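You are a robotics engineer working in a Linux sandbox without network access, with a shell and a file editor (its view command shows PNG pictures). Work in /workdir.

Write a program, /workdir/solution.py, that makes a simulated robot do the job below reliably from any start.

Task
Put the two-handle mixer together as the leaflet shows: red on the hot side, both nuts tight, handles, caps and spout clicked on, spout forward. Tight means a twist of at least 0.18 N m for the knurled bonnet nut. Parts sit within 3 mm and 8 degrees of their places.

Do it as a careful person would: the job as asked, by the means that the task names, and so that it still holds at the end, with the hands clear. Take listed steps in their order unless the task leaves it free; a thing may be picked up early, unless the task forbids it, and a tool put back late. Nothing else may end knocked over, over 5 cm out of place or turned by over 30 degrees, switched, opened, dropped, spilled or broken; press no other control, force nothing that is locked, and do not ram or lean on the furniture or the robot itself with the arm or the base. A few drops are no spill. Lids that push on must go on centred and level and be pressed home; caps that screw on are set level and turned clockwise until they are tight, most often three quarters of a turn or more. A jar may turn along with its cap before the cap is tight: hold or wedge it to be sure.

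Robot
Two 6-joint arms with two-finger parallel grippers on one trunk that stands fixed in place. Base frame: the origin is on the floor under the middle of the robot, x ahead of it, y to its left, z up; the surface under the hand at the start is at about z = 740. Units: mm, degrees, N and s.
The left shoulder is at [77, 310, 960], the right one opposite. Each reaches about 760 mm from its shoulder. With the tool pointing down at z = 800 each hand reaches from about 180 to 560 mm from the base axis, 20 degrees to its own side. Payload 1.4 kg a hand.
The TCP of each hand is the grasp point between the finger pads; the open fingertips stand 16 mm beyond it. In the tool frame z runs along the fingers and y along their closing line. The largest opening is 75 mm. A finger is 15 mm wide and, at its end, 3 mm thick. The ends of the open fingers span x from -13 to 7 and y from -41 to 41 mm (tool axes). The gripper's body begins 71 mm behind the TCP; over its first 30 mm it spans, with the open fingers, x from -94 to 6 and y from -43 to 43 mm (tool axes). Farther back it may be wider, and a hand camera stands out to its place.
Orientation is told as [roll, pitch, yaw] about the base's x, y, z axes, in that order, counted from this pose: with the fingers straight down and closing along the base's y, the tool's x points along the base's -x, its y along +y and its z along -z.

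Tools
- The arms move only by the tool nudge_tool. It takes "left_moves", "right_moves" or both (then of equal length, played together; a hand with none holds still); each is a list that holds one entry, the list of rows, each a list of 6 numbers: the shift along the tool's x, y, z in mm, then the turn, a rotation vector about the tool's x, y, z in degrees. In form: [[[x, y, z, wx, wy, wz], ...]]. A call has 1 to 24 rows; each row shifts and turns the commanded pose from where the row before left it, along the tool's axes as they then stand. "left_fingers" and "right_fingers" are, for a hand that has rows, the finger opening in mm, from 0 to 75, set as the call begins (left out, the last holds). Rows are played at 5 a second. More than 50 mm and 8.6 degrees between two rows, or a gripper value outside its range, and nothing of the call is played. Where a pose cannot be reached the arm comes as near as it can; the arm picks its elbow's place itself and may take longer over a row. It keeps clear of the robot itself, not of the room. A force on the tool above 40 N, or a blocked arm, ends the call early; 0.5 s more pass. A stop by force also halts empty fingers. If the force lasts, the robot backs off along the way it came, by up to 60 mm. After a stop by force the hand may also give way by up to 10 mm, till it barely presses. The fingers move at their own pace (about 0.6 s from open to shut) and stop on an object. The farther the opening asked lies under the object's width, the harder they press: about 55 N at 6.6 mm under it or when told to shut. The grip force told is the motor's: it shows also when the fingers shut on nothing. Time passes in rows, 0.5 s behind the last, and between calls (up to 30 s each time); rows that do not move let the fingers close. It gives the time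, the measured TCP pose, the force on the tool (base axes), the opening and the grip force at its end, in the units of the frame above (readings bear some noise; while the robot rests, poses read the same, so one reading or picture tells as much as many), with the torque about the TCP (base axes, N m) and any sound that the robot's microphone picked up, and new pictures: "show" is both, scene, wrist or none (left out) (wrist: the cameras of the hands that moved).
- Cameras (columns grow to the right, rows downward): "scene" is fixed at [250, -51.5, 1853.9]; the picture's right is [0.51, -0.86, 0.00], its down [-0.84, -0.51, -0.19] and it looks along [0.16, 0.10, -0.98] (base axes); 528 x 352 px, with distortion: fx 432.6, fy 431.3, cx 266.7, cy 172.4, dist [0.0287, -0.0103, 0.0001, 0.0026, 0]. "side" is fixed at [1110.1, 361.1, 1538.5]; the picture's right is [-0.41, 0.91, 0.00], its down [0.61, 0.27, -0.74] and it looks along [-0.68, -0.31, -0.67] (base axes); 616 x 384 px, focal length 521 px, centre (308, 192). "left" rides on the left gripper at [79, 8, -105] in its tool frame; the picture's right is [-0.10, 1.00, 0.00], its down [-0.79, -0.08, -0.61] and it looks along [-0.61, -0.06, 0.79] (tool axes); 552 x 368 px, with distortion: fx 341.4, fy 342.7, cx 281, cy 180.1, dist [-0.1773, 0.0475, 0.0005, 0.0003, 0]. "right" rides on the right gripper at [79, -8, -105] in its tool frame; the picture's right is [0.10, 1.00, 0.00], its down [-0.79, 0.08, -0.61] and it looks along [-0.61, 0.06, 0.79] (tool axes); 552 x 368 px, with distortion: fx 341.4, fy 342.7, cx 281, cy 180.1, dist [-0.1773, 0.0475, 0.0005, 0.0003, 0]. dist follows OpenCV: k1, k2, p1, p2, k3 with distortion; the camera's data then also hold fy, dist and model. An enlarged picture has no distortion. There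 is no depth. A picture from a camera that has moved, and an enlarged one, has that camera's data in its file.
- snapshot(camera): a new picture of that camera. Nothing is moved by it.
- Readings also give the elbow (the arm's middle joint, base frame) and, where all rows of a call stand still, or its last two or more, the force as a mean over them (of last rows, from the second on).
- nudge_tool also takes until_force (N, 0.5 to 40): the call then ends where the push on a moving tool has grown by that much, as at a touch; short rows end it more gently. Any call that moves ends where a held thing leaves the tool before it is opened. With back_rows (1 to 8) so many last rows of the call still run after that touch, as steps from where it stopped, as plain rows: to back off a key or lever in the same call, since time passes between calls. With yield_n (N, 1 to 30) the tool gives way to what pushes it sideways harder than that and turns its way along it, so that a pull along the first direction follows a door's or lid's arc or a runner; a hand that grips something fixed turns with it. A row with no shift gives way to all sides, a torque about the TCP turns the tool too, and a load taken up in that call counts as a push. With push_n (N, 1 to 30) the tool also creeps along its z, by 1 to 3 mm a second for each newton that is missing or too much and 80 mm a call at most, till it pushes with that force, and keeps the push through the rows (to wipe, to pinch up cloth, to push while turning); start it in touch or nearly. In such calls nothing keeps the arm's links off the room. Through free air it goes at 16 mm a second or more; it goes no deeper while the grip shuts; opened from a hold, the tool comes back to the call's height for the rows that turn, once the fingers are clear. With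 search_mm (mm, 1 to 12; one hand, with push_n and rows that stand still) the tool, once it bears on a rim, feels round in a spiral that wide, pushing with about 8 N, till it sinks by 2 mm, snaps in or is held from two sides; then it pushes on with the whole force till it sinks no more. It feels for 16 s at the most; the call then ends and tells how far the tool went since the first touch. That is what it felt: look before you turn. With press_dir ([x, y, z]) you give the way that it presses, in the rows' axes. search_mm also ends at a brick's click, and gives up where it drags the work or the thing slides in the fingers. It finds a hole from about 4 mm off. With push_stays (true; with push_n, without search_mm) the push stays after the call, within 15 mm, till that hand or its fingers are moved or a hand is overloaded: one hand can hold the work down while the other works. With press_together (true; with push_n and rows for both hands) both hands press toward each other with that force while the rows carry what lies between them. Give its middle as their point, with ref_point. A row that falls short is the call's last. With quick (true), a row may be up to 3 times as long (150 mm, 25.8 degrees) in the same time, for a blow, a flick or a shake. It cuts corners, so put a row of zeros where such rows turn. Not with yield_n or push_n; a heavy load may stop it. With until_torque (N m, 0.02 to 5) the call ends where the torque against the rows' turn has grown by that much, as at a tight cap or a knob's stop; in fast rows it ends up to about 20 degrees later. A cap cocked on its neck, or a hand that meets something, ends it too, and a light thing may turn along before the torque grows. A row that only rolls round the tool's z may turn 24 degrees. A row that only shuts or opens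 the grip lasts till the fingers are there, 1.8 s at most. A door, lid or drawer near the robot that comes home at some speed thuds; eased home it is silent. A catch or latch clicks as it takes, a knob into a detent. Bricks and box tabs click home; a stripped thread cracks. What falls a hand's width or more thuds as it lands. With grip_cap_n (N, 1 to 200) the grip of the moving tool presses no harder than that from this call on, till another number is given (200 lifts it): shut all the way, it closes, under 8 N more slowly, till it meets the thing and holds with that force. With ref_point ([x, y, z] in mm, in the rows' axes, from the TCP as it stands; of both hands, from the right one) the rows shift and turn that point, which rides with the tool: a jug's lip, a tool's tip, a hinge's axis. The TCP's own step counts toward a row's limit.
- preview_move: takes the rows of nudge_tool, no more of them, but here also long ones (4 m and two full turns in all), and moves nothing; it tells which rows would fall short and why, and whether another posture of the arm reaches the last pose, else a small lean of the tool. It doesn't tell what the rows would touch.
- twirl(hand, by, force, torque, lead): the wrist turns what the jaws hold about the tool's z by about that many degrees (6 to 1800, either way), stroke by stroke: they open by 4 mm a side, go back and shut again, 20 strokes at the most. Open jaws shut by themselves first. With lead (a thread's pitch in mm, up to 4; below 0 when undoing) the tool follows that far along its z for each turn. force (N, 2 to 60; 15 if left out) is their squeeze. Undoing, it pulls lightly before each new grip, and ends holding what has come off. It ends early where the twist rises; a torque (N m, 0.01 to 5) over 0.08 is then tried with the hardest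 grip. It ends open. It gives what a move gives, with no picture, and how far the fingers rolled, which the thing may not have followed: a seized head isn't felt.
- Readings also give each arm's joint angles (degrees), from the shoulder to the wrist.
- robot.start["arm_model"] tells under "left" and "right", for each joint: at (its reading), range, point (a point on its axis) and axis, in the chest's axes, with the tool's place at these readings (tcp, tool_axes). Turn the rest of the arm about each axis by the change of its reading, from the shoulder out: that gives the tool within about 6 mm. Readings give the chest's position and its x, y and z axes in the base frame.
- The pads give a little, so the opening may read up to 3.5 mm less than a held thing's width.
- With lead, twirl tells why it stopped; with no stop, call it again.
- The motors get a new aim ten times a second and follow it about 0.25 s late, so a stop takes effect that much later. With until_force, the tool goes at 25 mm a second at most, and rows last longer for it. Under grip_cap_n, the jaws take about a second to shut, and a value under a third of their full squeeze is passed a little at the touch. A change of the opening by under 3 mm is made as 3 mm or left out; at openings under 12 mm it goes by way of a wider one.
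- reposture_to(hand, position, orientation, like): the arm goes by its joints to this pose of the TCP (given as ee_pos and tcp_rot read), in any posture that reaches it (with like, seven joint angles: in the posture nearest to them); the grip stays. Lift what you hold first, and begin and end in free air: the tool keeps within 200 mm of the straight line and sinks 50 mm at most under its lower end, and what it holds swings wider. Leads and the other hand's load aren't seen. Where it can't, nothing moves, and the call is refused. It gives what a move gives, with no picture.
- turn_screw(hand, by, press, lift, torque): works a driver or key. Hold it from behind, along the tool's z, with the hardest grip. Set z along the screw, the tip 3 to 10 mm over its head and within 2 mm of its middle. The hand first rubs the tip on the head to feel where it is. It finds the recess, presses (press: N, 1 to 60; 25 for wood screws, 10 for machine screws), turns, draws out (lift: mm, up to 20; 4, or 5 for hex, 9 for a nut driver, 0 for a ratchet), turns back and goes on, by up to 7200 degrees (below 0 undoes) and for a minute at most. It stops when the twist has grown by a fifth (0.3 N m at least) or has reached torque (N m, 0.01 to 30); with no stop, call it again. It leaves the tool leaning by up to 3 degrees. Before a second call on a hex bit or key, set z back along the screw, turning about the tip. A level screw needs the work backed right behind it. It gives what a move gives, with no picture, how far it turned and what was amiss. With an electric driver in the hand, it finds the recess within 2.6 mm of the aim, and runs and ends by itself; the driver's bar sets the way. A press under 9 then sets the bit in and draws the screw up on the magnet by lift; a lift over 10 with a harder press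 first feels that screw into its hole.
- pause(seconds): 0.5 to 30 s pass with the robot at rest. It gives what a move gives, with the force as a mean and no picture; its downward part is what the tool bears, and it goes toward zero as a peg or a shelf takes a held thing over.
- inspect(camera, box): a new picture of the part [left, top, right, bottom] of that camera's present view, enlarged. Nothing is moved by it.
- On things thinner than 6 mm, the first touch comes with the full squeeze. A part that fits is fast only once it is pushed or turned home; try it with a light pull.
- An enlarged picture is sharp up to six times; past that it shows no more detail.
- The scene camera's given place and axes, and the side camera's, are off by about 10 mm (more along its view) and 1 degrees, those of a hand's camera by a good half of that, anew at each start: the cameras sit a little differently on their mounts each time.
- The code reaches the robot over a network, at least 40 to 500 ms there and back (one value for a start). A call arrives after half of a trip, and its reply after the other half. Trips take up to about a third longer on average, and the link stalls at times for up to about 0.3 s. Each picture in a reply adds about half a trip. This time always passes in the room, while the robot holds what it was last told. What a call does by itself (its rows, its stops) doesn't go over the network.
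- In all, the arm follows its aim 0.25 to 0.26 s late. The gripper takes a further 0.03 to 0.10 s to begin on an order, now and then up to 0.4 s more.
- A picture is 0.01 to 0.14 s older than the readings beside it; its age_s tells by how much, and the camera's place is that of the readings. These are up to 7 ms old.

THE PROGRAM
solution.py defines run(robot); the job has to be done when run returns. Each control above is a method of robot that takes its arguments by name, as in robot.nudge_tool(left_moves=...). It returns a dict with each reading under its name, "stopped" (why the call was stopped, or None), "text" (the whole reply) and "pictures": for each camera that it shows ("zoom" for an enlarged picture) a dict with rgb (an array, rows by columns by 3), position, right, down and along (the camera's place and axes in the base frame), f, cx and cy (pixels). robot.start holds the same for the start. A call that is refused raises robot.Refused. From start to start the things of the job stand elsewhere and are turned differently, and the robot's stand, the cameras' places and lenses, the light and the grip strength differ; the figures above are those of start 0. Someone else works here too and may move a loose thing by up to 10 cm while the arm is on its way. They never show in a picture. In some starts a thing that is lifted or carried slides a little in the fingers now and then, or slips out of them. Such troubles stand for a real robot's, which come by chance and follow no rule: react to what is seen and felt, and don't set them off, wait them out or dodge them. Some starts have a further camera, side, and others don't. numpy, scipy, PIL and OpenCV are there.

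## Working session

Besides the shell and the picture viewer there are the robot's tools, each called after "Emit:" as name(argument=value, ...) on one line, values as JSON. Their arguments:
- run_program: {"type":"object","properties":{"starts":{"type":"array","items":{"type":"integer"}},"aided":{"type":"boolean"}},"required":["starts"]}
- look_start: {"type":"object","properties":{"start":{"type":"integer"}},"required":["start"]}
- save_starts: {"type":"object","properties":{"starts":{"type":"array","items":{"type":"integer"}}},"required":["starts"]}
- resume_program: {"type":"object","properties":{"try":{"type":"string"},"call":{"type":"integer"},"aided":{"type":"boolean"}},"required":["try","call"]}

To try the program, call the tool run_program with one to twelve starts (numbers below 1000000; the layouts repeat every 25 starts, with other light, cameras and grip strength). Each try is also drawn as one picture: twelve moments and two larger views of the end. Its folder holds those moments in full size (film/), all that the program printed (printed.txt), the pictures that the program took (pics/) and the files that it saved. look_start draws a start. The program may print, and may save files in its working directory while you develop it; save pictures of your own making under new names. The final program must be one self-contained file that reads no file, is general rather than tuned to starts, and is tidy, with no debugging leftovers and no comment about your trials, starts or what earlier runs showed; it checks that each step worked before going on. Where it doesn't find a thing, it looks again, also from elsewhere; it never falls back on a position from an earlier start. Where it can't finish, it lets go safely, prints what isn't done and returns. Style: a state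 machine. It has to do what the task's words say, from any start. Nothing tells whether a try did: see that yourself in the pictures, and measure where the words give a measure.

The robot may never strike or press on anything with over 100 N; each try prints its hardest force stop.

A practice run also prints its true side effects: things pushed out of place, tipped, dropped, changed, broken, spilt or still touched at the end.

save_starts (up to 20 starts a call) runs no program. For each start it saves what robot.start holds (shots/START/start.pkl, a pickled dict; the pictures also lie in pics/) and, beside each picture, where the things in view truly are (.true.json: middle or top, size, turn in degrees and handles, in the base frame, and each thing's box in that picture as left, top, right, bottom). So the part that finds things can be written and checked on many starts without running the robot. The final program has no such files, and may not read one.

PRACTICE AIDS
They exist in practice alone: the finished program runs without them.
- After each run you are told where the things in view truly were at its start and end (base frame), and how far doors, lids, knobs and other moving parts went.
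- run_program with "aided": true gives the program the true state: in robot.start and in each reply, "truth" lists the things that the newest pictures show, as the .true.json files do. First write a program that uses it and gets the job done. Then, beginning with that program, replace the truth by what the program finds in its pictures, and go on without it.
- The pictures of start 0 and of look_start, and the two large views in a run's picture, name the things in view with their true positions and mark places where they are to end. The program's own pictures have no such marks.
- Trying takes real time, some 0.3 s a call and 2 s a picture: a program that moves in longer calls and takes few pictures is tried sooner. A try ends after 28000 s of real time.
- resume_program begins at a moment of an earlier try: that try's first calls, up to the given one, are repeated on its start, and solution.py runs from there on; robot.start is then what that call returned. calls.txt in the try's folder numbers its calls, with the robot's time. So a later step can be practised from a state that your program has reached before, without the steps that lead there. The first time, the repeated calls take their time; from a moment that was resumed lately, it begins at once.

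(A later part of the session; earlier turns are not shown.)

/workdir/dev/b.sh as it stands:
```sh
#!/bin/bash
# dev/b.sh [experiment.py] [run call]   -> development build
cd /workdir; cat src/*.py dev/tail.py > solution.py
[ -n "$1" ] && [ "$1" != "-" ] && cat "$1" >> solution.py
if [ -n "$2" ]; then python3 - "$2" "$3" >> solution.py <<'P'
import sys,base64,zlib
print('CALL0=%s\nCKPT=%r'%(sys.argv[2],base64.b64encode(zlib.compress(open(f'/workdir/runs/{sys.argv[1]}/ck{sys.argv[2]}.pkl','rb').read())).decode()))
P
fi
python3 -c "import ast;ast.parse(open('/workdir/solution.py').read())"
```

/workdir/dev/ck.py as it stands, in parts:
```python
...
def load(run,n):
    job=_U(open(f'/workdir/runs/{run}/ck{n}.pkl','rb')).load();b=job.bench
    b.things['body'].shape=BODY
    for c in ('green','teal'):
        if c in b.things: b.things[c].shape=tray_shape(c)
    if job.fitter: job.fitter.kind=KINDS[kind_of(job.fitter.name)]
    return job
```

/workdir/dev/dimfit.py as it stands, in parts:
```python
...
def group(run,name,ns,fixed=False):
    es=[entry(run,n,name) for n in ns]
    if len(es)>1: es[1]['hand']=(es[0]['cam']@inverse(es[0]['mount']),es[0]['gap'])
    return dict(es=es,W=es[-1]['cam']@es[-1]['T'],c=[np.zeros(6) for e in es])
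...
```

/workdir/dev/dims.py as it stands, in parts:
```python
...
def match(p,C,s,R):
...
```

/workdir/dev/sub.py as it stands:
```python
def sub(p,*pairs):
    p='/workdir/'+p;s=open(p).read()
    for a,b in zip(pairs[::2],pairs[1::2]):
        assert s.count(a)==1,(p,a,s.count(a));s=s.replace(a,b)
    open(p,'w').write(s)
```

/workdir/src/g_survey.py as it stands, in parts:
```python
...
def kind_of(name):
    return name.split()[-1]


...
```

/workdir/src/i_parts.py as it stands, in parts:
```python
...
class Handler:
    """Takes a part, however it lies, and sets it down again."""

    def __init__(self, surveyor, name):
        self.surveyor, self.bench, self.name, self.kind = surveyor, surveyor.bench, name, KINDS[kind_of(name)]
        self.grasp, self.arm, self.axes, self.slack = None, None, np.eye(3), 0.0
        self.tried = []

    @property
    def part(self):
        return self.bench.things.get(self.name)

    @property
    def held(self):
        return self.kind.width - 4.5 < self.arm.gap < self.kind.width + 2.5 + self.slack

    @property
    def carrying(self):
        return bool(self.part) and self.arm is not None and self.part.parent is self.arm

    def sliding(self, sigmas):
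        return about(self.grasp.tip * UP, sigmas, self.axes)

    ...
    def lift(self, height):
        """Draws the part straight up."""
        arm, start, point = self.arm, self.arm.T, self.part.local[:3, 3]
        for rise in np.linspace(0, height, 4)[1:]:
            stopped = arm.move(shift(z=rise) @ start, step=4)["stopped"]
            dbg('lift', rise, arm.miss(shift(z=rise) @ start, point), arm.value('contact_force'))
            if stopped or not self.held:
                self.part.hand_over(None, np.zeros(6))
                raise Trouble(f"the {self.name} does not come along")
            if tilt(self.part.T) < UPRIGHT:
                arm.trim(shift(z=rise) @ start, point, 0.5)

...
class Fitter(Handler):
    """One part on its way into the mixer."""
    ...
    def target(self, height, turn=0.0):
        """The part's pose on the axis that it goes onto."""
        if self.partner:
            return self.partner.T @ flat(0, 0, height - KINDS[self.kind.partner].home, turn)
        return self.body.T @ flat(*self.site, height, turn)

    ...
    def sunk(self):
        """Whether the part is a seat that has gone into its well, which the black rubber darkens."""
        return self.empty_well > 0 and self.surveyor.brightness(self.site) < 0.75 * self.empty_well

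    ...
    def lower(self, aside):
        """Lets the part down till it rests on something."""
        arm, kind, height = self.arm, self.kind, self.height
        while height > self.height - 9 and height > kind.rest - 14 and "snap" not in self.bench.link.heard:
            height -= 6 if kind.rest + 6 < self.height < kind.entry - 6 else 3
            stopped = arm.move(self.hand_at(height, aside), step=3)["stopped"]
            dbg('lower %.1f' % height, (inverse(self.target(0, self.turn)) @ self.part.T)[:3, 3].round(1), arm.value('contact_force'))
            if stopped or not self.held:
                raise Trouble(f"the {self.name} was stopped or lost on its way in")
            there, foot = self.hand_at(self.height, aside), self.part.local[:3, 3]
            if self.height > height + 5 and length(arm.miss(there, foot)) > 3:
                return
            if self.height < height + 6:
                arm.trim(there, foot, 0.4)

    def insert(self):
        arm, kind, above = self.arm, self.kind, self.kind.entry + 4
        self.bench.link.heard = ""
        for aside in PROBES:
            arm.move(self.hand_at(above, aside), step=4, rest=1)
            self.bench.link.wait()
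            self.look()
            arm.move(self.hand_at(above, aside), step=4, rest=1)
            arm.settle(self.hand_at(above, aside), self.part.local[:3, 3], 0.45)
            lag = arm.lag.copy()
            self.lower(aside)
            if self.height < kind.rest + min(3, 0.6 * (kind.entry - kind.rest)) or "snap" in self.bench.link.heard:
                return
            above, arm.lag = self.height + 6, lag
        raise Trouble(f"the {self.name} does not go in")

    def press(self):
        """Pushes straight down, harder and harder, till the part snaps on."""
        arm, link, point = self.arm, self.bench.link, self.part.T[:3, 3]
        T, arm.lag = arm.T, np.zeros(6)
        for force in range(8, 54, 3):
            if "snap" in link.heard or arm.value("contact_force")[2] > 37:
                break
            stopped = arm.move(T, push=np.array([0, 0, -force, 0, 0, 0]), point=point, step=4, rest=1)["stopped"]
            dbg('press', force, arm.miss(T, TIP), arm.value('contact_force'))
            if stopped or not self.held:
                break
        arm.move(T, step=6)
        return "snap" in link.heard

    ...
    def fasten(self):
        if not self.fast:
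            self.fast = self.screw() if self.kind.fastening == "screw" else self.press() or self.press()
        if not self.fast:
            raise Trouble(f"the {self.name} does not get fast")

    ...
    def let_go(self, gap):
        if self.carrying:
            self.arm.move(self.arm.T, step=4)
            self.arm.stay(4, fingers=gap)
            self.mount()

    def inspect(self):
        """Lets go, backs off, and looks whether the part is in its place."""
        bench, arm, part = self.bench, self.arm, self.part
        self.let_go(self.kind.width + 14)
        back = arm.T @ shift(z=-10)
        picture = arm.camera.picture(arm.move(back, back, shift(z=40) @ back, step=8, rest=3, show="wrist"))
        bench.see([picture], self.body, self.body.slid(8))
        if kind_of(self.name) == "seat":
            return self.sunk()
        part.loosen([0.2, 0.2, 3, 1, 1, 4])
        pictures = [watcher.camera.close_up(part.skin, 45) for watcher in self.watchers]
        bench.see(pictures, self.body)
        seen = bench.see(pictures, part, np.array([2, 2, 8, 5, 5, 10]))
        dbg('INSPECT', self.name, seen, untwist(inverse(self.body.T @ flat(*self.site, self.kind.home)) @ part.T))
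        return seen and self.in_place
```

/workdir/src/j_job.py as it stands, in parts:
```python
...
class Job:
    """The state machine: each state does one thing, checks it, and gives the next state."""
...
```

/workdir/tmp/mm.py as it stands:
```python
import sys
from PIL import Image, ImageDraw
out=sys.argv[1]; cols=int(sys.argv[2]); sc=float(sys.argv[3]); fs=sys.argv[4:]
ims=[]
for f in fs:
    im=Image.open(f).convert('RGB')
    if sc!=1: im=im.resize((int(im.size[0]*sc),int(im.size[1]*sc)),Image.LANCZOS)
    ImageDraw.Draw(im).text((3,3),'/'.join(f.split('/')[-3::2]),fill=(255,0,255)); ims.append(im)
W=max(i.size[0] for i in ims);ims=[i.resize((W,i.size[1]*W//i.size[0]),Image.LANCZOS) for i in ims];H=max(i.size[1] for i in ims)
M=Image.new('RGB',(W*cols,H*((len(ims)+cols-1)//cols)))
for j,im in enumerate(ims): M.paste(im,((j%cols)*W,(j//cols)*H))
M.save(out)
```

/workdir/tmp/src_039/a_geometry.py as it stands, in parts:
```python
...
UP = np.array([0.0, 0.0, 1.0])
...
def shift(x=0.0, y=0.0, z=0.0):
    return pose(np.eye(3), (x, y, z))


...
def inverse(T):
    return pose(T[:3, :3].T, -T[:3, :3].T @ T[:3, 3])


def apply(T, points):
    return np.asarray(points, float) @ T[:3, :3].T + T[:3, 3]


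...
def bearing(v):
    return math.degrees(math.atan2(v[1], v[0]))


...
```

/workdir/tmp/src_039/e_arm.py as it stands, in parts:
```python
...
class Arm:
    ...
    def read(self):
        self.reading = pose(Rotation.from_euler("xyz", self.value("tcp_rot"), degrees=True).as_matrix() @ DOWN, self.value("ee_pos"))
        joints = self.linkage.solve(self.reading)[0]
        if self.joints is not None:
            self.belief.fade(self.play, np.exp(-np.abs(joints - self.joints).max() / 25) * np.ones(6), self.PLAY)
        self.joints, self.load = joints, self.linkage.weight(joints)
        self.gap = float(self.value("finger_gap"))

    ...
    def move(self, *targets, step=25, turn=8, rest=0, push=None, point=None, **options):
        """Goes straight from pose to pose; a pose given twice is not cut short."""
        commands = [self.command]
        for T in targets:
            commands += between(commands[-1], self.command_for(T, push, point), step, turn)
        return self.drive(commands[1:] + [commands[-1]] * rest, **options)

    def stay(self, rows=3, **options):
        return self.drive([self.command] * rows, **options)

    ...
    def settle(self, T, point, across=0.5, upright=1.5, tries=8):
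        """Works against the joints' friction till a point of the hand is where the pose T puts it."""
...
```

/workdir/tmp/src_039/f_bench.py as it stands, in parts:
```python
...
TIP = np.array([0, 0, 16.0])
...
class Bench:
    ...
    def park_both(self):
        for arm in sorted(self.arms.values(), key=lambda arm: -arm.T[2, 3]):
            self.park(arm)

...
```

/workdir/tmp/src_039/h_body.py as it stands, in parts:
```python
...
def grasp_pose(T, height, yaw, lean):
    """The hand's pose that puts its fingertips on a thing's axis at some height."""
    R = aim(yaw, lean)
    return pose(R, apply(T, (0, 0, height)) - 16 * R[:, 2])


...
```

```bash
cd /workdir; cp -r src tmp/src_042; cat dev/sub.py; python3 - <<'E'
exec(open('dev/sub.py').read())
sub('src/i_parts.py',
'''    @property
    def in_place(self):''','''    @property
    def snapped(self):
        """Whether the part was heard to snap on, and not to pop off since."""
        return self.bench.link.heard.rfind("snap") > self.bench.link.heard.rfind("pop")

    @property
    def in_place(self):''',
'''height > kind.rest - 14 and "snap" not in self.bench.link.heard:''','''height > kind.rest - 14 and not self.snapped:''',
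'''0.6 * (kind.entry - kind.rest)) or "snap" in self.bench.link.heard:''','''0.6 * (kind.entry - kind.rest)) or self.snapped:''',
'''        arm, link, point = self.arm, self.bench.link, self.part.T[:3, 3]
''','''        arm, point = self.arm, self.part.T[:3, 3]
''',
'''            if "snap" in link.heard or arm.value''','''            if self.snapped or arm.value''',
'''            if stopped or not self.held:
                break
        arm.move(T, step=6)
        return "snap" in link.heard
''','''            if stopped or self.carrying and not self.held:
                break
        arm.move(arm.T, step=6)    # the fingers may have slid: going back to T would pull the part off
        return self.snapped

    def press_harder(self):
        """Presses again; on a cap, which gives the pads little hold, with the shut fingertips from above."""
        if kind_of(self.name) == "cap":
            arm, T = self.arm, grasp_pose(self.target(self.kind.rest), 16, bearing(self.arm.T[:3, 1]) - 90, 0)
            self.let_go(self.kind.width + 8)
            arm.move(shift(z=8) @ T, step=5, rest=1)
            arm.settle(shift(z=8) @ T, TIP, 1.0)
            arm.stay(4, fingers=0)
            arm.move(T, step=3, rest=1)
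        return self.press()
''',
'''self.press() or self.press()''','''self.press() or self.press_harder()''',
'''        if kind_of(self.name) == "seat":
            return self.sunk()
        part.loosen''','''        if kind_of(self.name) == "seat":
            return self.sunk()
        if self.kind.fastening == "press":
            self.fast = self.snapped
        part.loosen''')
E
grep -n "def grasp_pose" -A8 src/a_geometry.py; cat dev/x18.py | head -40; ls dev
```

```text
def sub(p,*pairs):
    p='/workdir/'+p;s=open(p).read()
    for a,b in zip(pairs[::2],pairs[1::2]):
        assert s.count(a)==1,(p,a,s.count(a));s=s.replace(a,b)
    open(p,'w').write(s)

# full job with made-up drops: each part is let go once, somewhere on its way
RNG=None;DROPPED=set();KINDS_TO_DROP=None
_offer=Fitter.offer
def offer(s):
    global RNG
    if RNG is None: RNG=np.random.default_rng(int(abs(LOG.start['left_ee_pos'][0])*10)+SEED)
    if s.name not in DROPPED and RNG.random()<PDROP and s.name not in SPARE:
        DROPPED.add(s.name);b,arm=s.bench,s.arm
        s.turn=s.best_turn(arm,inverse(s.part.local))[1];goal=s.hand_at(s.kind.entry+15)
        way=[T for a,c in (lambda cs:zip([arm.T]+cs,cs))(b.route(arm,goal,arm.gap)) for T in between(a,c,25,8)]
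        k=int(RNG.uniform(.25,.95)*len(way))+1;cmds=[arm.command]
        for T in way[:k]: cmds+=between(cmds[-1],arm.command_for(T),50,8.5)
        arm.drive(cmds[1:]);say('DROP',s.name,'at',s.part.T[:3,3].round(),'%d/%d'%(k,len(way)))
        more=[cmds[-1]]
        for T in way[k:k+2]: more+=between(more[-1],arm.command_for(T),50,8.5)
        arm.drive(more[1:]+[more[-1]],fingers=arm.gap+20);arm.stay(5,fingers=0)
        raise Trouble('dropped '+s.name)
    _offer(s)
Fitter.offer=offer
_find=Searcher.find
def find(s,*a):
    r=_find(s,*a);key=kind_of(s.name)
    tr=[t for t in LOG.snapshot(camera='scene').get('truth',[]) if key in t['name']]
    if r:
        p=s.bench.things[s.name];c=(p.skin.min(0)+p.skin.max(0))/2;say('FOUND',s.name,c.round(),'tilt',round(tilt(p.T)),'az',round(bearing(p.T[:3,2])),'TRUE',[(t['centre'],t['tilt']) for t in tr])
    else: say('NOTFOUND',s.name,'TRUE',[(t['centre'],t['tilt']) for t in tr])
    return r
Searcher.find=find
SEED=0;PDROP=0.5;SPARE=()
def main(R):
    if 'CKPT' in globals(): resume(R)
    else: _run(R)
armfit.py
armfit2.py
b.sh
ba.py
base.py
cal0.py
chk.py
ck.py
dimfit.py
dims.py
dl.py
e1.py
e2.py
e3.py
e4.py
e5.py
e6.py
e7.py
e8.py
e9.py
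find0.py
fingfit.py
kin.py
lg.py
meas.py
mk.sh
mock.py
mos.py
off.py
sh.sh
shape.py
spoutfit.py
stat.py
stiff.py
sub.py
surv1.py
surv2.py
tail.py
tl.py
vis0.py
x1.py
x10.py
x11.py
x12.py
x13.py
x14.py
x15.py
x16.py
x17.py
x18.py
x19.py
x2.py
x3.py
x4.py
x5.py
x6.py
x6b.py
x7.py
x8.py
x9.py
```

```bash
cd /workdir; cat > dev/x20.py <<'E'

# the first press is left out, so that the cap is pressed from above
_press=Fitter.press;N=[0]
def press(s):
    N[0]+=1
    return False if N[0]==1 else _press(s)
Fitter.press=press
_adv=Job.advance
def advance(s):
    _adv(s);s.bench.park_both();return None
Job.advance=advance
E
dev/b.sh dev/x20.py 042_start52 1002
```

```text
(no output)
```

Emit:
resume_program(try="042_start52", call=1002, aided=true)

```text
start 52: the program ran to its end; ended at 1301 s after 18 calls; force stops 0; side effects: none; picture: runs/043_start52/film.png
truly, at the start (base frame, mm): faucet body middle [515.0, 19.0, 783.0], turned -96.0 degrees; rubber seat middle [395.0, 251.0, 745.0], turned 8.0 degrees; hot cartridge middle [600.0, 280.0, 775.0], turned -90.0 degrees; cover bell middle [525.0, 340.0, 768.0], turned -90.0 degrees; rubber seat middle [445.0, -330.0, 749.0], turned -90.0 degrees; cold cartridge middle [600.0, -265.0, 775.0], turned -90.0 degrees; cover bell middle [525.0, -210.0, 768.0], turned -90.0 degrees; drain lift rod middle [600.0, 210.0, 794.0], turned -90.0 degrees; knurled bonnet nut middle [381.0, 190.0, 748.0], turned 0.0 degrees; red banded handle middle [496.0, 196.0, 759.0], turned -94.0 degrees; hot index cap middle [405.0, 411.0, 748.0], turned -12.0 degrees; knurled bonnet nut middle [382.0, -175.0, 748.0], turned -101.0 degrees; blue banded handle middle [525.0, -290.0, 759.0], turned -90.0 degrees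; cold index cap middle [473.0, -150.0, 749.0], turned 100.0 degrees; faucet spout middle [564.0, -335.0, 801.0], turned -90.0 degrees; faucet fittings tray middle [525.0, -270.0, 754.0], turned -90.0 degrees
truly, at the end (base frame, mm): faucet body middle [308.0, 2.0, 783.0], turned -102.0 degrees; rubber seat middle [323.0, 76.0, 797.0], turned -39.0 degrees; hot cartridge middle [323.0, 77.0, 833.0], turned -131.0 degrees; cover bell middle [323.0, 77.0, 816.0], turned -133.0 degrees; cold cartridge middle [292.0, -72.0, 833.0], turned -41.0 degrees; cover bell middle [292.0, -73.0, 816.0], turned -56.0 degrees; drain lift rod middle [600.0, 210.0, 794.0], turned -90.0 degrees; knurled bonnet nut middle [323.0, 77.0, 827.0], turned -35.0 degrees; red banded handle middle [323.0, 77.0, 864.0], turned -61.0 degrees; hot index cap middle [323.0, 77.0, 881.0], turned -128.0 degrees; knurled bonnet nut middle [292.0, -72.0, 827.0], turned -72.0 degrees; blue banded handle middle [292.0, -72.0, 864.0], turned -116.0 degrees; cold index cap middle [292.0, -72.0, 881.0], turned 59.0 degrees; faucet spout middle [564.0, -335.0, 801.0], turned -90.0 degrees; faucet tray middle [525.0, 280.0, 754.0], turned -90.0 degrees; faucet fittings tray middle [525.0, -270.0, 754.0], turned -90.0 degrees
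Not done: spout, rod.
calls 1020 real 94 s cpu 6
```

```bash
cd /workdir; cat runs/043_start52/log.txt | cut -c1-170; cat > dev/x21.py <<'E'

# the first press ends as it used to, which pulls the cap off again
_press=Fitter.press;N=[0]
def press(s):
    N[0]+=1;T=s.arm.T;r=_press(s)
    if N[0]==1: s.arm.move(shift(z=2)@T,step=6)
    return r
Fitter.press=press
_adv=Job.advance
def advance(s):
    _adv(s);s.bench.park_both();return None
Job.advance=advance
E
dev/b.sh dev/x21.py 042_start52 1002
```

```text
1002 == FASTEN ['cold cap'] t=1269 real=0 cpu=4 mem=85
1005    settle 0 [ 0.  -0.9  0.6] [ 0.   0.   0.  -0.3  0.4  0. ]
1008    press 8 [-0.17 -0.3  -2.79] [3.3 4.8 9.7]
1009    press 11 [-0.19 -0.42 -3.01] [ 0.8  1.1 11. ]
1010    press 14 [-0.36 -0.24 -3.31] [ 3.   3.8 16.3]
1011    press 17 [-0.03 -0.42 -3.49] [ 0.5  1.6 17.3]
1012    press 20 [ 0.08 -0.43 -3.79] [ 1.7  3.  21.6]
1013    press 23 [ 0.22 -0.6  -4.05] [ 1.7  2.4 23.4]
   [1014] nudge_tool: heard: snap
1014    press 26 [-0.48 -0.62 -5.26] [-0.5  1.3 26.1]
1015 == CHECK ['cold cap'] t=1288 real=72 cpu=4 mem=86
1016   see body 0.47 r:0.47 | r:0.47 moved [-0.  0.  0.  0.  0. -0.]
1018   see body 0.23 rz:0.46 lz:0.00(0x) moved [-0.  0.  0.  0.  0.  0.]
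1018   see cold cap 0.64 rz:0.64 lz:0.65 moved [ 0.1 -0.1 -0.8  0.2  0.2 -0. ]
1018    INSPECT cold cap 0.642198966999342 [-0.2   0.01 -1.54  0.05 -0.06 60.17]
1018 == ADVANCE ['cold cap'] t=1291 real=86 cpu=6 mem=139
Not done: spout, rod.
```

Emit:
resume_program(try="042_start52", call=1002, aided=true)

```text
start 52: the program ran to its end; ended at 1318 s after 30 calls; force stops 0; side effects: none; picture: runs/044_start52/film.png
truly, at the start (base frame, mm): faucet body middle [515.0, 19.0, 783.0], turned -96.0 degrees; rubber seat middle [395.0, 251.0, 745.0], turned 8.0 degrees; hot cartridge middle [600.0, 280.0, 775.0], turned -90.0 degrees; cover bell middle [525.0, 340.0, 768.0], turned -90.0 degrees; rubber seat middle [445.0, -330.0, 749.0], turned -90.0 degrees; cold cartridge middle [600.0, -265.0, 775.0], turned -90.0 degrees; cover bell middle [525.0, -210.0, 768.0], turned -90.0 degrees; drain lift rod middle [600.0, 210.0, 794.0], turned -90.0 degrees; knurled bonnet nut middle [381.0, 190.0, 748.0], turned 0.0 degrees; red banded handle middle [496.0, 196.0, 759.0], turned -94.0 degrees; hot index cap middle [405.0, 411.0, 748.0], turned -12.0 degrees; knurled bonnet nut middle [382.0, -175.0, 748.0], turned -101.0 degrees; blue banded handle middle [525.0, -290.0, 759.0], turned -90.0 degrees; cold index cap middle [473.0, -150.0, 749.0], turned 100.0 degrees; faucet spout middle [564.0, -335.0, 801.0], turned -90.0 degrees; faucet fittings tray middle [525.0, -270.0, 754.0], turned -90.0 degrees
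truly, at the end (base frame, mm): faucet body middle [308.0, 2.0, 783.0], turned -102.0 degrees; hot cartridge middle [323.0, 77.0, 833.0], turned -131.0 degrees; cover bell middle [323.0, 77.0, 816.0], turned -133.0 degrees; cold cartridge middle [292.0, -72.0, 833.0], turned -41.0 degrees; cover bell middle [292.0, -73.0, 816.0], turned -56.0 degrees; drain lift rod middle [600.0, 210.0, 794.0], turned -90.0 degrees; red banded handle middle [323.0, 77.0, 864.0], turned -61.0 degrees; hot index cap middle [323.0, 77.0, 881.0], turned -128.0 degrees; blue banded handle middle [292.0, -72.0, 864.0], turned -116.0 degrees; cold index cap middle [292.0, -72.0, 881.0], turned 56.0 degrees; faucet spout middle [564.0, -335.0, 801.0], turned -90.0 degrees; faucet tray middle [525.0, 280.0, 754.0], turned -90.0 degrees; faucet fittings tray middle [525.0, -270.0, 754.0], turned -90.0 degrees
Not done: spout, rod.
calls 1032 real 162 s cpu 3
```

```bash
cd /workdir; cat runs/044_start52/log.txt | cut -c1-170
```

```text
1002 == FASTEN ['cold cap'] t=1269 real=0 cpu=1 mem=85
1003    press 8 [-0.13 -1.2  -0.24] [1.3 0.7 9.3]
1004    press 11 [-0.32 -1.5  -0.54] [ 1.   0.9 11. ]
1005    press 14 [-0.82 -1.52 -1.05] [-0.3 -2.  15. ]
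1006    press 17 [-0.98 -2.64 -1.45] [-1.6 -0.5 17.5]
1007    press 20 [-1.36 -3.57 -2.47] [-0.2  0.4 21.1]
1008    press 23 [-3.17 -5.62 -6.58] [ 0.1 -0.1 22.6]
1009    press 26 [-3.23 -6.54 -6.98] [-1.   0.7 25.1]
   [1010] nudge_tool: heard: snap
1010    press 29 [-4.07 -6.36 -7.62] [ 0.6  0.2 28.2]
   [1011] nudge_tool: heard: pop
1017    settle 2 [0.5 0.1 0.6] [-0.2  0.7 -0.8  0.3  0.5  0. ]
1020    press 8 [-0.58  0.73 -1.18] [ 3.2  3.9 10. ]
1021    press 11 [-0.34  0.36 -1.35] [ 0.2  1.9 12.3]
1022    press 14 [-0.44  0.57 -1.65] [ 3.6  2.3 16.2]
1023    press 17 [-0.6   0.84 -1.84] [ 0.9  2.  17.6]
1024    press 20 [-0.49  0.64 -2.14] [ 2.2  3.1 21.9]
1025    press 23 [-0.17  0.76 -2.32] [ 0.7  1.2 23.9]
   [1026] nudge_tool: heard: snap
1026    press 26 [-1.52 -0.17 -4.26] [ 0.5  2.  27.7]
1027 == CHECK ['cold cap'] t=1306 real=141 cpu=1 mem=87
1028   see body 0.49 r:0.49 | r:0.49 moved [-0.  0.  0.  0.  0. -0.]
1030   see body 0.24 rz:0.48 lz:0.00(0x) moved [-0.  0.  0.  0.  0.  0.]
1030   see cold cap 0.63 rz:0.63 lz:0.64 moved [ 0.1 -0.1 -0.9  0.2  0.2 -0. ]
1030    INSPECT cold cap 0.6347647887285975 [-0.25  0.01 -1.67  0.04 -0.08 60.17]
1030 == ADVANCE ['cold cap'] t=1309 real=153 cpu=3 mem=139
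Not done: spout, rod.
```

```bash
cd /workdir; grep -n "==\|Trouble\|option\|shut" runs/042_start33/log.txt | sed -n 1,60p | cut -c1-150
```

```text
1:0 == BEGIN ['hot seat'] t=0 real=0 cpu=1 mem=95
2:0 == SURVEY ['hot seat'] t=0 real=0 cpu=1 mem=120
5:17 == STUDY ['hot seat'] t=0 real=19 cpu=5 mem=223
16:28 == SURVEY ['hot seat'] t=46 real=75 cpu=11 mem=223
19:46 == HAUL ['hot seat'] t=50 real=98 cpu=15 mem=269
74:107 == SURVEY ['hot seat'] t=134 real=263 cpu=18 mem=269
77:126 == STUDY ['hot seat'] t=139 real=289 cpu=21 mem=271
80:129 == SURVEY ['hot seat'] t=159 real=310 cpu=23 mem=271
85:148 == FETCH ['hot seat'] t=163 real=340 cpu=27 mem=271
87:149       option 16 left -30 5 5 38.2 True 21.1
93:156    shut 15.1 10.7
97:159 == OFFER ['hot seat'] t=189 real=367 cpu=28 mem=271
101:164 == INSERT ['hot seat'] t=197 real=395 cpu=31 mem=271
111:176 == FASTEN ['hot seat'] t=213 real=426 cpu=31 mem=271
112:176 == CHECK ['hot seat'] t=213 real=426 cpu=31 mem=271
116:182 == ADVANCE ['hot seat'] t=226 real=445 cpu=33 mem=271
117:182 == SURVEY ['cold seat'] t=226 real=445 cpu=33 mem=271
122:200 == FETCH ['cold seat'] t=226 real=476 cpu=37 mem=272
124:201       option -263 right 0 5 5 38.2 True -6.1
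125:201       option 2 right 0 10 5 38.2 True 2.1
126:201       option 14 right 45 5 5 38.2 True 7.3
132:209    shut 15.3 6.7
136:212 == OFFER ['cold seat'] t=254 real=504 cpu=38 mem=272
140:217 == INSERT ['cold seat'] t=263 real=532 cpu=41 mem=272
209:Trouble: the cold seat does not go in.
210:327 == RECOVER ['cold seat'] t=381 real=784 cpu=49 mem=272
214:330 == SURVEY ['cold seat'] t=385 real=792 cpu=49 mem=272
217:349 == OFFER ['cold seat'] t=392 real=828 cpu=52 mem=272
221:354 == INSERT ['cold seat'] t=408 real=860 cpu=55 mem=272
291:Trouble: the cold seat does not go in.
292:471 == RECOVER ['cold seat'] t=532 real=1110 cpu=62 mem=272
296:474 == SURVEY ['cold seat'] t=536 real=1117 cpu=62 mem=272
299:493 == OFFER ['cold seat'] t=543 real=1155 cpu=66 mem=318
300:493 == SET_DOWN ['cold seat'] t=543 real=1155 cpu=66 mem=318
304:499 == SURVEY ['cold seat'] t=565 real=1186 cpu=68 mem=318
307:517 == SEARCH ['cold seat'] t=568 real=1210 cpu=72 mem=318
324:526 == FETCH ['cold seat'] t=602 real=1257 cpu=81 mem=318
325:526       option 16 right -15 5 5 38.2 True 23.6
331:533    shut 15.1 12.2
335:536 == OFFER ['cold seat'] t=619 real=1281 cpu=81 mem=318
339:541 == INSERT ['cold seat'] t=629 real=1312 cpu=85 mem=318
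349:555 == FASTEN ['cold seat'] t=647 real=1343 cpu=86 mem=318
350:555 == CHECK ['cold seat'] t=647 real=1343 cpu=86 mem=318
354:561 == ADVANCE ['cold seat'] t=660 real=1363 cpu=87 mem=318
355:561 == SURVEY ['hot cartridge'] t=660 real=1363 cpu=87 mem=318
358:578 == FETCH ['hot cartridge'] t=660 real=1382 cpu=91 mem=318
360:579       option 16 left 0 25 35 33.4 True 16.9
366:586    shut 10.2 51.9
370:589 == OFFER ['hot cartridge'] t=687 real=1420 cpu=92 mem=318
374:595 == INSERT ['hot cartridge'] t=698 real=1447 cpu=96 mem=318
389:616 == FASTEN ['hot cartridge'] t=724 real=1492 cpu=96 mem=318
390:616 == CHECK ['hot cartridge'] t=724 real=1492 cpu=96 mem=318
395:621 == ADVANCE ['hot cartridge'] t=729 real=1503 cpu=98 mem=318
396:621 == SURVEY ['cold cartridge'] t=729 real=1503 cpu=98 mem=318
399:640 == FETCH ['cold cartridge'] t=739 real=1532 cpu=102 mem=318
401:641       option 16 right 0 25 35 33.4 True 11.8
407:650    shut 10.1 51.9
411:653 == OFFER ['cold cartridge'] t=767 real=1566 cpu=103 mem=318
415:658 == INSERT ['cold cartridge'] t=777 real=1596 cpu=106 mem=318
430:678 == FASTEN ['cold cartridge'] t=800 real=1644 cpu=107 mem=318
```

```bash
cd /workdir; sed -n 122,182p runs/042_start33/log.txt | cut -c1-170; ls runs/042_start33 | grep "v02[0-4].*seat"
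```

```text
200 == FETCH ['cold seat'] t=226 real=476 cpu=37 mem=272
201   see cold seat 0.67 sz:0.67 moved [-1.1  1.3  0.  -0.1 -0.   0. ]
201       option -263 right 0 5 5 38.2 True -6.1
201       option 2 right 0 10 5 38.2 True 2.1
201       option 14 right 45 5 5 38.2 True 7.3
202   see cold seat 0.70 r:0.70 moved [ 0.2 -0.1 -0.  -0.   0.  -0. ]
204    settle 1 [ 0.4 -2.5 -2. ] [ 0.3 -0.4  0.8 -0.4 -0.1 -0.1]
205   see cold seat 0.69 r:0.69(14) moved [-0.1 -0.3 -0.1 -0.1 -0.   0. ]
206    settle 0 [ 0.5 -0.5 -0.3] [ 0.3 -0.4  0.8 -0.4 -0.1 -0.1]
208    settle 1 [ 0.2 -0.1 -0.7] [ 0.3 -0.4  0.8 -0.3 -0.5 -0.1]
209    shut 15.3 6.7
210    lift 5.0 [-2.44  0.77 -4.42] [-2.7 -0.6 -0.3]
211    lift 10.0 [-0.3   0.75 -6.15] [ 2.5 -1.1 -1.2]
212    lift 15.0 [-1.52  0.64 -6.28] [ 1.3 -1.  -1.2]
212 == OFFER ['cold seat'] t=254 real=504 cpu=38 mem=272
215   see body 0.50 r:0.50 l:0.50 | r:0.50 l:0.50 | l:0.50 r:0.50 moved [ 0.1  0.   0.   0.   0.  -0. ]
217   see body 0.44 rz:0.41 lz:0.47 moved [-0. -0.  0.  0.  0.  0.]
217   see cold seat 0.20 rz:0.39 lz:0.00(0x) | rz:0.40 lz:0.00(0x) | lz:0.00(0x) rz:0.40 moved [ 0.   0.5  0.5 -1.4  0.  -0. ]
217 == INSERT ['cold seat'] t=263 real=532 cpu=41 mem=272
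221   see body 0.42 rz:0.39 lz:0.45 moved [-0. -0.  0.  0.  0.  0.]
221   see cold seat 0.14 rz:0.29 lz:0.00(0x) | rz:0.29 lz:0.00(0x) | lz:0.00(0x) rz:0.29 moved [-0.  -0.  -0.  -0.6  0.  -0. ]
225    settle 3 [ 0.2  0.3 -0.5] [ 0.6 -1.   0.4 -0.1 -0.1  0.6]
226    lower 86.5 [-0.1  1.3 88.3] [-0.1  1.5 -0.8]
227    lower 83.5 [-0.2  0.3 85.9] [1.  0.2 1.2]
228    lower 80.5 [-0.3  0.5 85.4] [ 1.9 -0.1  2.3]
229    lower 77.5 [-0.3  0.6 85.3] [1.5 1.5 4.9]
230    lower 74.5 [ 0.   0.6 85.2] [2.2 2.  6.9]
234   see body 0.43 rz:0.40 lz:0.46 moved [-0. -0.  0.  0.  0.  0.]
234   see cold seat 0.16 rz:0.32 lz:0.00(0x) | rz:0.33 lz:0.00(0x) | lz:0.00(0x) rz:0.33 moved [-0.  -0.   0.  -0.3  0.  -0. ]
236    settle 1 [ 0.3 -0.1  0.3] [ 0.7 -1.2  0.4  0.   0.1  0.5]
237    lower 88.5 [-0.4  1.5 90.8] [1.9 1.2 0. ]
238    lower 85.5 [-0.5  1.2 88.9] [0.3 0.9 0.7]
239    lower 82.5 [-0.9  1.  86.8] [-1.3 -1.2  0.4]
240    lower 79.5 [-0.4  1.8 85.7] [-0.4 -0.1  1.6]
241    lower 76.5 [-0.5  1.9 85.6] [1.4 1.6 4.4]
246   see body 0.45 rz:0.45 lz:0.44 moved [ 0. -0.  0.  0.  0.  0.]
246   see cold seat 0.18 rz:0.36 lz:0.00(0x) | rz:0.37 lz:0.00(0x) | lz:0.00(0x) rz:0.37 moved [-0.   0.  -0.  -0.2  0.  -0. ]
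248    settle 1 [0.4 0.1 0.8] [ 0.7 -1.2  0.4  0.1  0.3  0.5]
249    lower 89.3 [-0.   1.9 90.9] [-1.6 -1.2  1.3]
250    lower 86.3 [-0.1  2.4 89.3] [4.4 3.2 1.6]
251    lower 83.3 [-0.3  1.6 88.2] [-0.9 -1.4  0.5]
252    lower 80.3 [-0.3  2.1 85.4] [0.3 0.1 1.3]
253    lower 77.3 [-0.4  2.3 85.3] [-0.2 -0.8  4.1]
254    lower 74.3 [-0.4  2.2 85.2] [1.8 0.2 5.9]
258   see body 0.46 rz:0.46 lz:0.46 moved [ 0. -0.  0.  0.  0.  0.]
258   see cold seat 0.17 rz:0.34 lz:0.00(0x) | rz:0.35 lz:0.00(0x) | lz:0.00(0x) rz:0.35 moved [-0.  -0.  -0.  -0.1  0.  -0. ]
261    settle 2 [ 0.  -0.   0.9] [ 0.7 -1.2  0.4  0.1  0.6  0.5]
262    lower 89.1 [ 0.2 -1.2 91.9] [0.5 0.9 0.2]
263    lower 86.1 [ 0.2  0.2 90.8] [ 0.  -0.2  0.9]
264    lower 83.1 [ 0.1 -0.8 88.5] [0.1 0.3 0.6]
265    lower 80.1 [-0.  -1.1 85.6] [ 1.4 -0.7  0.6]
266    lower 77.1 [ 0.1 -0.9 85.3] [0.1 1.2 2.5]
267    lower 74.1 [ 0.3 -1.1 84.9] [0.2 0.1 5.9]
271   see body 0.46 rz:0.46 lz:0.45 moved [ 0. -0.  0.  0.  0.  0.]
271   see cold seat 0.16 rz:0.32 lz:0.00(0x) | rz:0.33 lz:0.00(0x) | lz:0.00(0x) rz:0.33 moved [-0.  -0.   0.  -0.1  0.   0. ]
273    settle 1 [0.1 0.1 1.4] [ 0.7 -1.2  0.4 -0.   0.8  0.5]
274    lower 89.3 [ 1.4  0.5 92.1] [ 0.4 -0.5 -0.2]
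275    lower 86.3 [ 1.6  2.5 91.9] [-0.5  0.1  0.7]
276    lower 83.3 [ 1.6  1.6 88.3] [0.2 0.2 1.4]
277    lower 80.3 [ 1.3  1.3 85.7] [0.4 1.2 1.5]
278    lower 77.3 [ 1.7  1.2 85.2] [0.7 1.6 2.4]
v0201_s_cold_seat.jpg
v0202_r_cold_seat.jpg
v0205_r_cold_seat.jpg
v0217_l_cold_seat.jpg
v0217_r_cold_seat.jpg
v0221_l_cold_seat.jpg
v0221_r_cold_seat.jpg
v0234_l_cold_seat.jpg
v0234_r_cold_seat.jpg
v0246_l_cold_seat.jpg
v0246_r_cold_seat.jpg
```

```bash
cd /workdir/runs/042_start33; python3 ../../tmp/mm.py ../../tmp/a.png 3 0.6 v0205_r_cold_seat.jpg v0217_r_cold_seat.jpg v0217_l_cold_seat.jpg v0221_r_cold_seat.jpg v0221_l_cold_seat.jpg v0545_r_cold_seat.jpg 2>&1 || ls v054*
```

```text
(no output)
```

View /workdir/tmp/a.png

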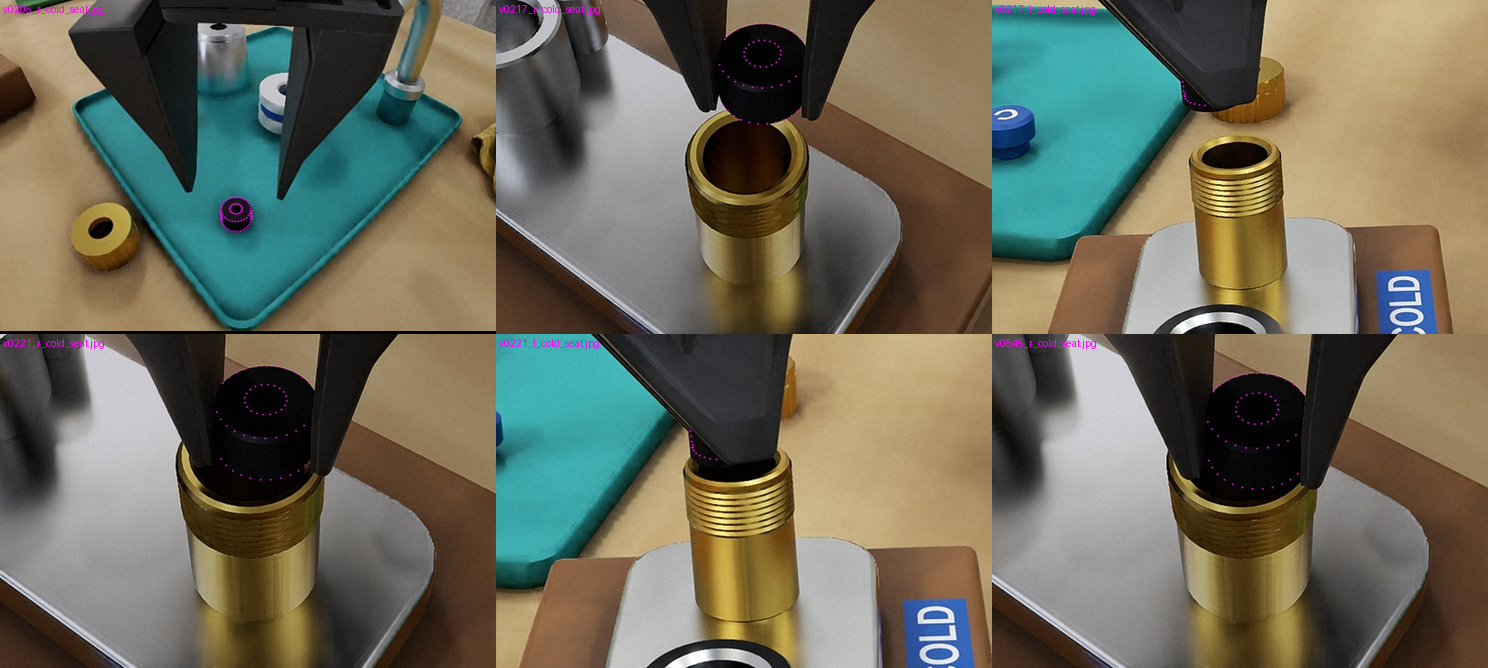

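```bash
cd /workdir; cat dev/ck.py; cat > tmp/q1.py <<'E'
import sys,glob,re
exec(open('/workdir/dev/ck.py').read())
for d in sorted(glob.glob('/workdir/runs/04[02]_*')):
    txt=open(d+'/log.txt').read().split('\n')
    for i,l in enumerate(txt):
        m=re.match(r"(\d+) == INSERT \['(\w+ seat)'",l)
        if m:
            job=load(d.split('/')[-1],int(m.group(1)));f=job.fitter
            low=[x for x in txt[i:i+14] if ' lower ' in x]
            print(d[-11:],m.group(1),m.group(2),'tip',f.grasp.tip,'lean',f.grasp.lean,apply(inverse(f.part.local),TIP).round(1),'part in hand',apply(f.part.local,5*UP).round(1),low[-1].split(']')[0].split()[-1] if low else '')
E
python3 tmp/q1.py
```

```text
# load a checkpoint offline:  exec(open('dev/ck.py').read()); job=load('039_start24',213)
import pickle,glob,io,time,sys
exec(''.join(open(f).read() for f in sorted(glob.glob('/workdir/src/*.py'))))
np.set_printoptions(precision=2,suppress=True,linewidth=200)
QUIET=False
def dbg(*a):
    if not QUIET: print('   ',*a)
class _R:
    class Refused(Exception): pass
class _U(pickle.Unpickler):
    def persistent_load(s,p):
        k=p.split(':');return _R() if p=='robot' else SHAPES[k[1]] if k[0]=='shape' else globals()[k[1]] if k[0]=='class' else np.zeros((int(k[1]),int(k[2]),3),np.uint8)
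def load(run,n):
    job=_U(open(f'/workdir/runs/{run}/ck{n}.pkl','rb')).load();b=job.bench
    b.things['body'].shape=BODY
    for c in ('green','teal'):
        if c in b.things: b.things[c].shape=tray_shape(c)
    if job.fitter: job.fitter.kind=KINDS[kind_of(job.fitter.name)]
    return job
040_start26 156 hot seat tip 5 lean 20 [0.1 0.2 5.9] part in hand [ 0.5  0.1 16.7] 81.2
040_start26 216 cold seat tip 5 lean 5 [ 0.1 -1.5  5. ] part in hand [-1.5  0.1 16.1] 81.1
040_start27 164 hot seat tip 5 lean 20 [ 0.  -1.5  5.5] part in hand [-1.2  0.  17.1] 81.7
040_start27 218 cold seat tip 5 lean 5 [ 0.  -2.2  3. ] part in hand [-2.4  0.  14.3] 83.
040_start30 203 hot seat tip 5 lean 0 [ 0.1 -1.3  1.7] part in hand [-1.2  0.1 12.7] 83.9
040_start30 255 cold seat tip 5 lean 5 [ 0.  -1.7  4.9] part in hand [-1.7  0.  16.1] 80.
040_start36 146 hot seat tip 5 lean 5 [ 0.  -2.   4.1] part in hand [-2.1  0.  15.3] 81.4
040_start36 206 cold seat tip 5 lean 5 [ 0.1 -2.1  3.6] part in hand [-2.2  0.1 14.8] 82.
040_start37 143 hot seat tip 5 lean 10 [ 0.  -0.5  3.8] part in hand [-0.7  0.  15. ] 82.1
040_start37 194 cold seat tip 5 lean 5 [ 0.1 -2.1  4.6] part in hand [-2.1  0.1 15.8] 80.7
040_start39 261 hot seat tip 5 lean 5 [ 0.  -1.   3.7] part in hand [-1.1  0.  14.7] 81.9
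040_start39 320 cold seat tip 5 lean 5 [ 0.1 -0.1  2.7] part in hand [-0.4  0.1 13.7] 82.6
040_start40 144 hot seat tip 5 lean 5 [ 0.1 -1.2  4.1] part in hand [-1.3  0.1 15.3] 81.6
040_start40 204 cold seat tip 5 lean 5 [ 0.1 -1.   3.3] part in hand [-1.1  0.1 14.4] 82.3
040_start44 185 hot seat tip 5 lean 5 [ 0.1 -2.3  4.7] part in hand [-2.3  0.1 16. ] 80.6
040_start44 241 cold seat tip 5 lean 5 [ 0.1 -1.7  2.3] part in hand [-2.   0.1 13.5] 83.3
040_start48 166 hot seat tip 5 lean 5 [ 0.1 -2.9  3.9] part in hand [-3.   0.1 15.1] 81.4
040_start48 222 cold seat tip 5 lean 5 [ 0.1 -1.2  2. ] part in hand [-1.5  0.1 13.1] 83.4
040_start49 187 hot seat tip 5 lean 15 [ 0.  -1.8  5. ] part in hand [-1.7  0.  16.5] 82.3
040_start49 239 cold seat tip 5 lean 5 [ 0.  -1.   4.4] part in hand [-1.1  0.  15.6] 81.6
042_start31 300 hot seat tip 5 lean 5 [ 0.  -1.9  4.7] part in hand [-1.9  0.  15.9] 80.3
042_start31 360 cold seat tip 5 lean 5 [ 0.1 -2.3  4.3] part in hand [-2.4  0.1 15.6] 80.7
042_start33 164 hot seat tip 5 lean 5 [ 0.  -1.4  3.9] part in hand [-1.5  0.  15. ] 81.4
042_start33 217 cold seat tip 5 lean 5 [-0.  -0.   0.7] part in hand [-0.5 -0.  11.8] 88.9
042_start33 354 cold seat tip 5 lean 5 [0.  0.  0.7] part in hand [-0.6 -0.  11.7] 90.2
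042_start33 541 cold seat tip 5 lean 5 [ 0.  -2.9  3.1] part in hand [-3.1  0.  14.4] 81.9
042_start35 189 hot seat tip 5 lean 5 [ 0.1 -0.6  2.7] part in hand [-0.9  0.1 13.8] 83.
042_start35 245 cold seat tip 5 lean 5 [ 0.  -0.8  5.5] part in hand [-0.7  0.  16.6] 79.6
042_start51 157 hot seat tip 5 lean 20 [0.  1.1 5.7] part in hand [ 1.3  0.  16.2] 81.6
042_start51 210 cold seat tip 5 lean 5 [ 0.1 -2.8  3.9] part in hand [-2.9  0.1 15.2] 81.1
042_start52 174 hot seat tip 5 lean 20 [ 0.2 -0.7  6. ] part in hand [-0.3  0.2 17.2] 81.2
042_start52 228 cold seat tip 5 lean 5 [ 0.1 -2.8  3.5] part in hand [-3.   0.1 14.8] 82.1
042_start61 188 hot seat tip 5 lean 5 [ 0.1 -1.6  3.5] part in hand [-1.7  0.1 14.7] 82.3
042_start61 242 cold seat tip 5 lean 5 [ 0.  -2.1  3.5] part in hand [-2.3  0.  14.7] 81.3
042_start64 251 hot seat tip 5 lean 5 [ 0.  -2.1  3.8] part in hand [-2.2  0.  15. ] 81.7
042_start64 311 cold seat tip 5 lean 5 [ 0.1 -0.5  3.6] part in hand [-0.6  0.1 14.7] 81.4
042_start65 147 hot seat tip 5 lean 5 [ 0.1 -2.5  4.3] part in hand [-2.6  0.1 15.5] 83.1
042_start65 200 cold seat tip 5 lean 5 [ 0.1 -2.   4.3] part in hand [-2.1  0.1 15.5] 81.4
042_start69 192 hot seat tip 5 lean 5 [ 0.1 -3.4  3.5] part in hand [-3.5  0.1 14.9] 80.8
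042_start69 251 cold seat tip 5 lean 5 [ 0.1 -1.7  3.1] part in hand [-1.9  0.1 14.3] 83.1
042_start73 172 hot seat tip 5 lean 5 [ 0.1 -2.8  4. ] part in hand [-2.9  0.1 15.3] 81.2
042_start73 225 cold seat tip 5 lean 5 [0.1 0.2 2.3] part in hand [-0.1  0.1 13.3] 83.4
```

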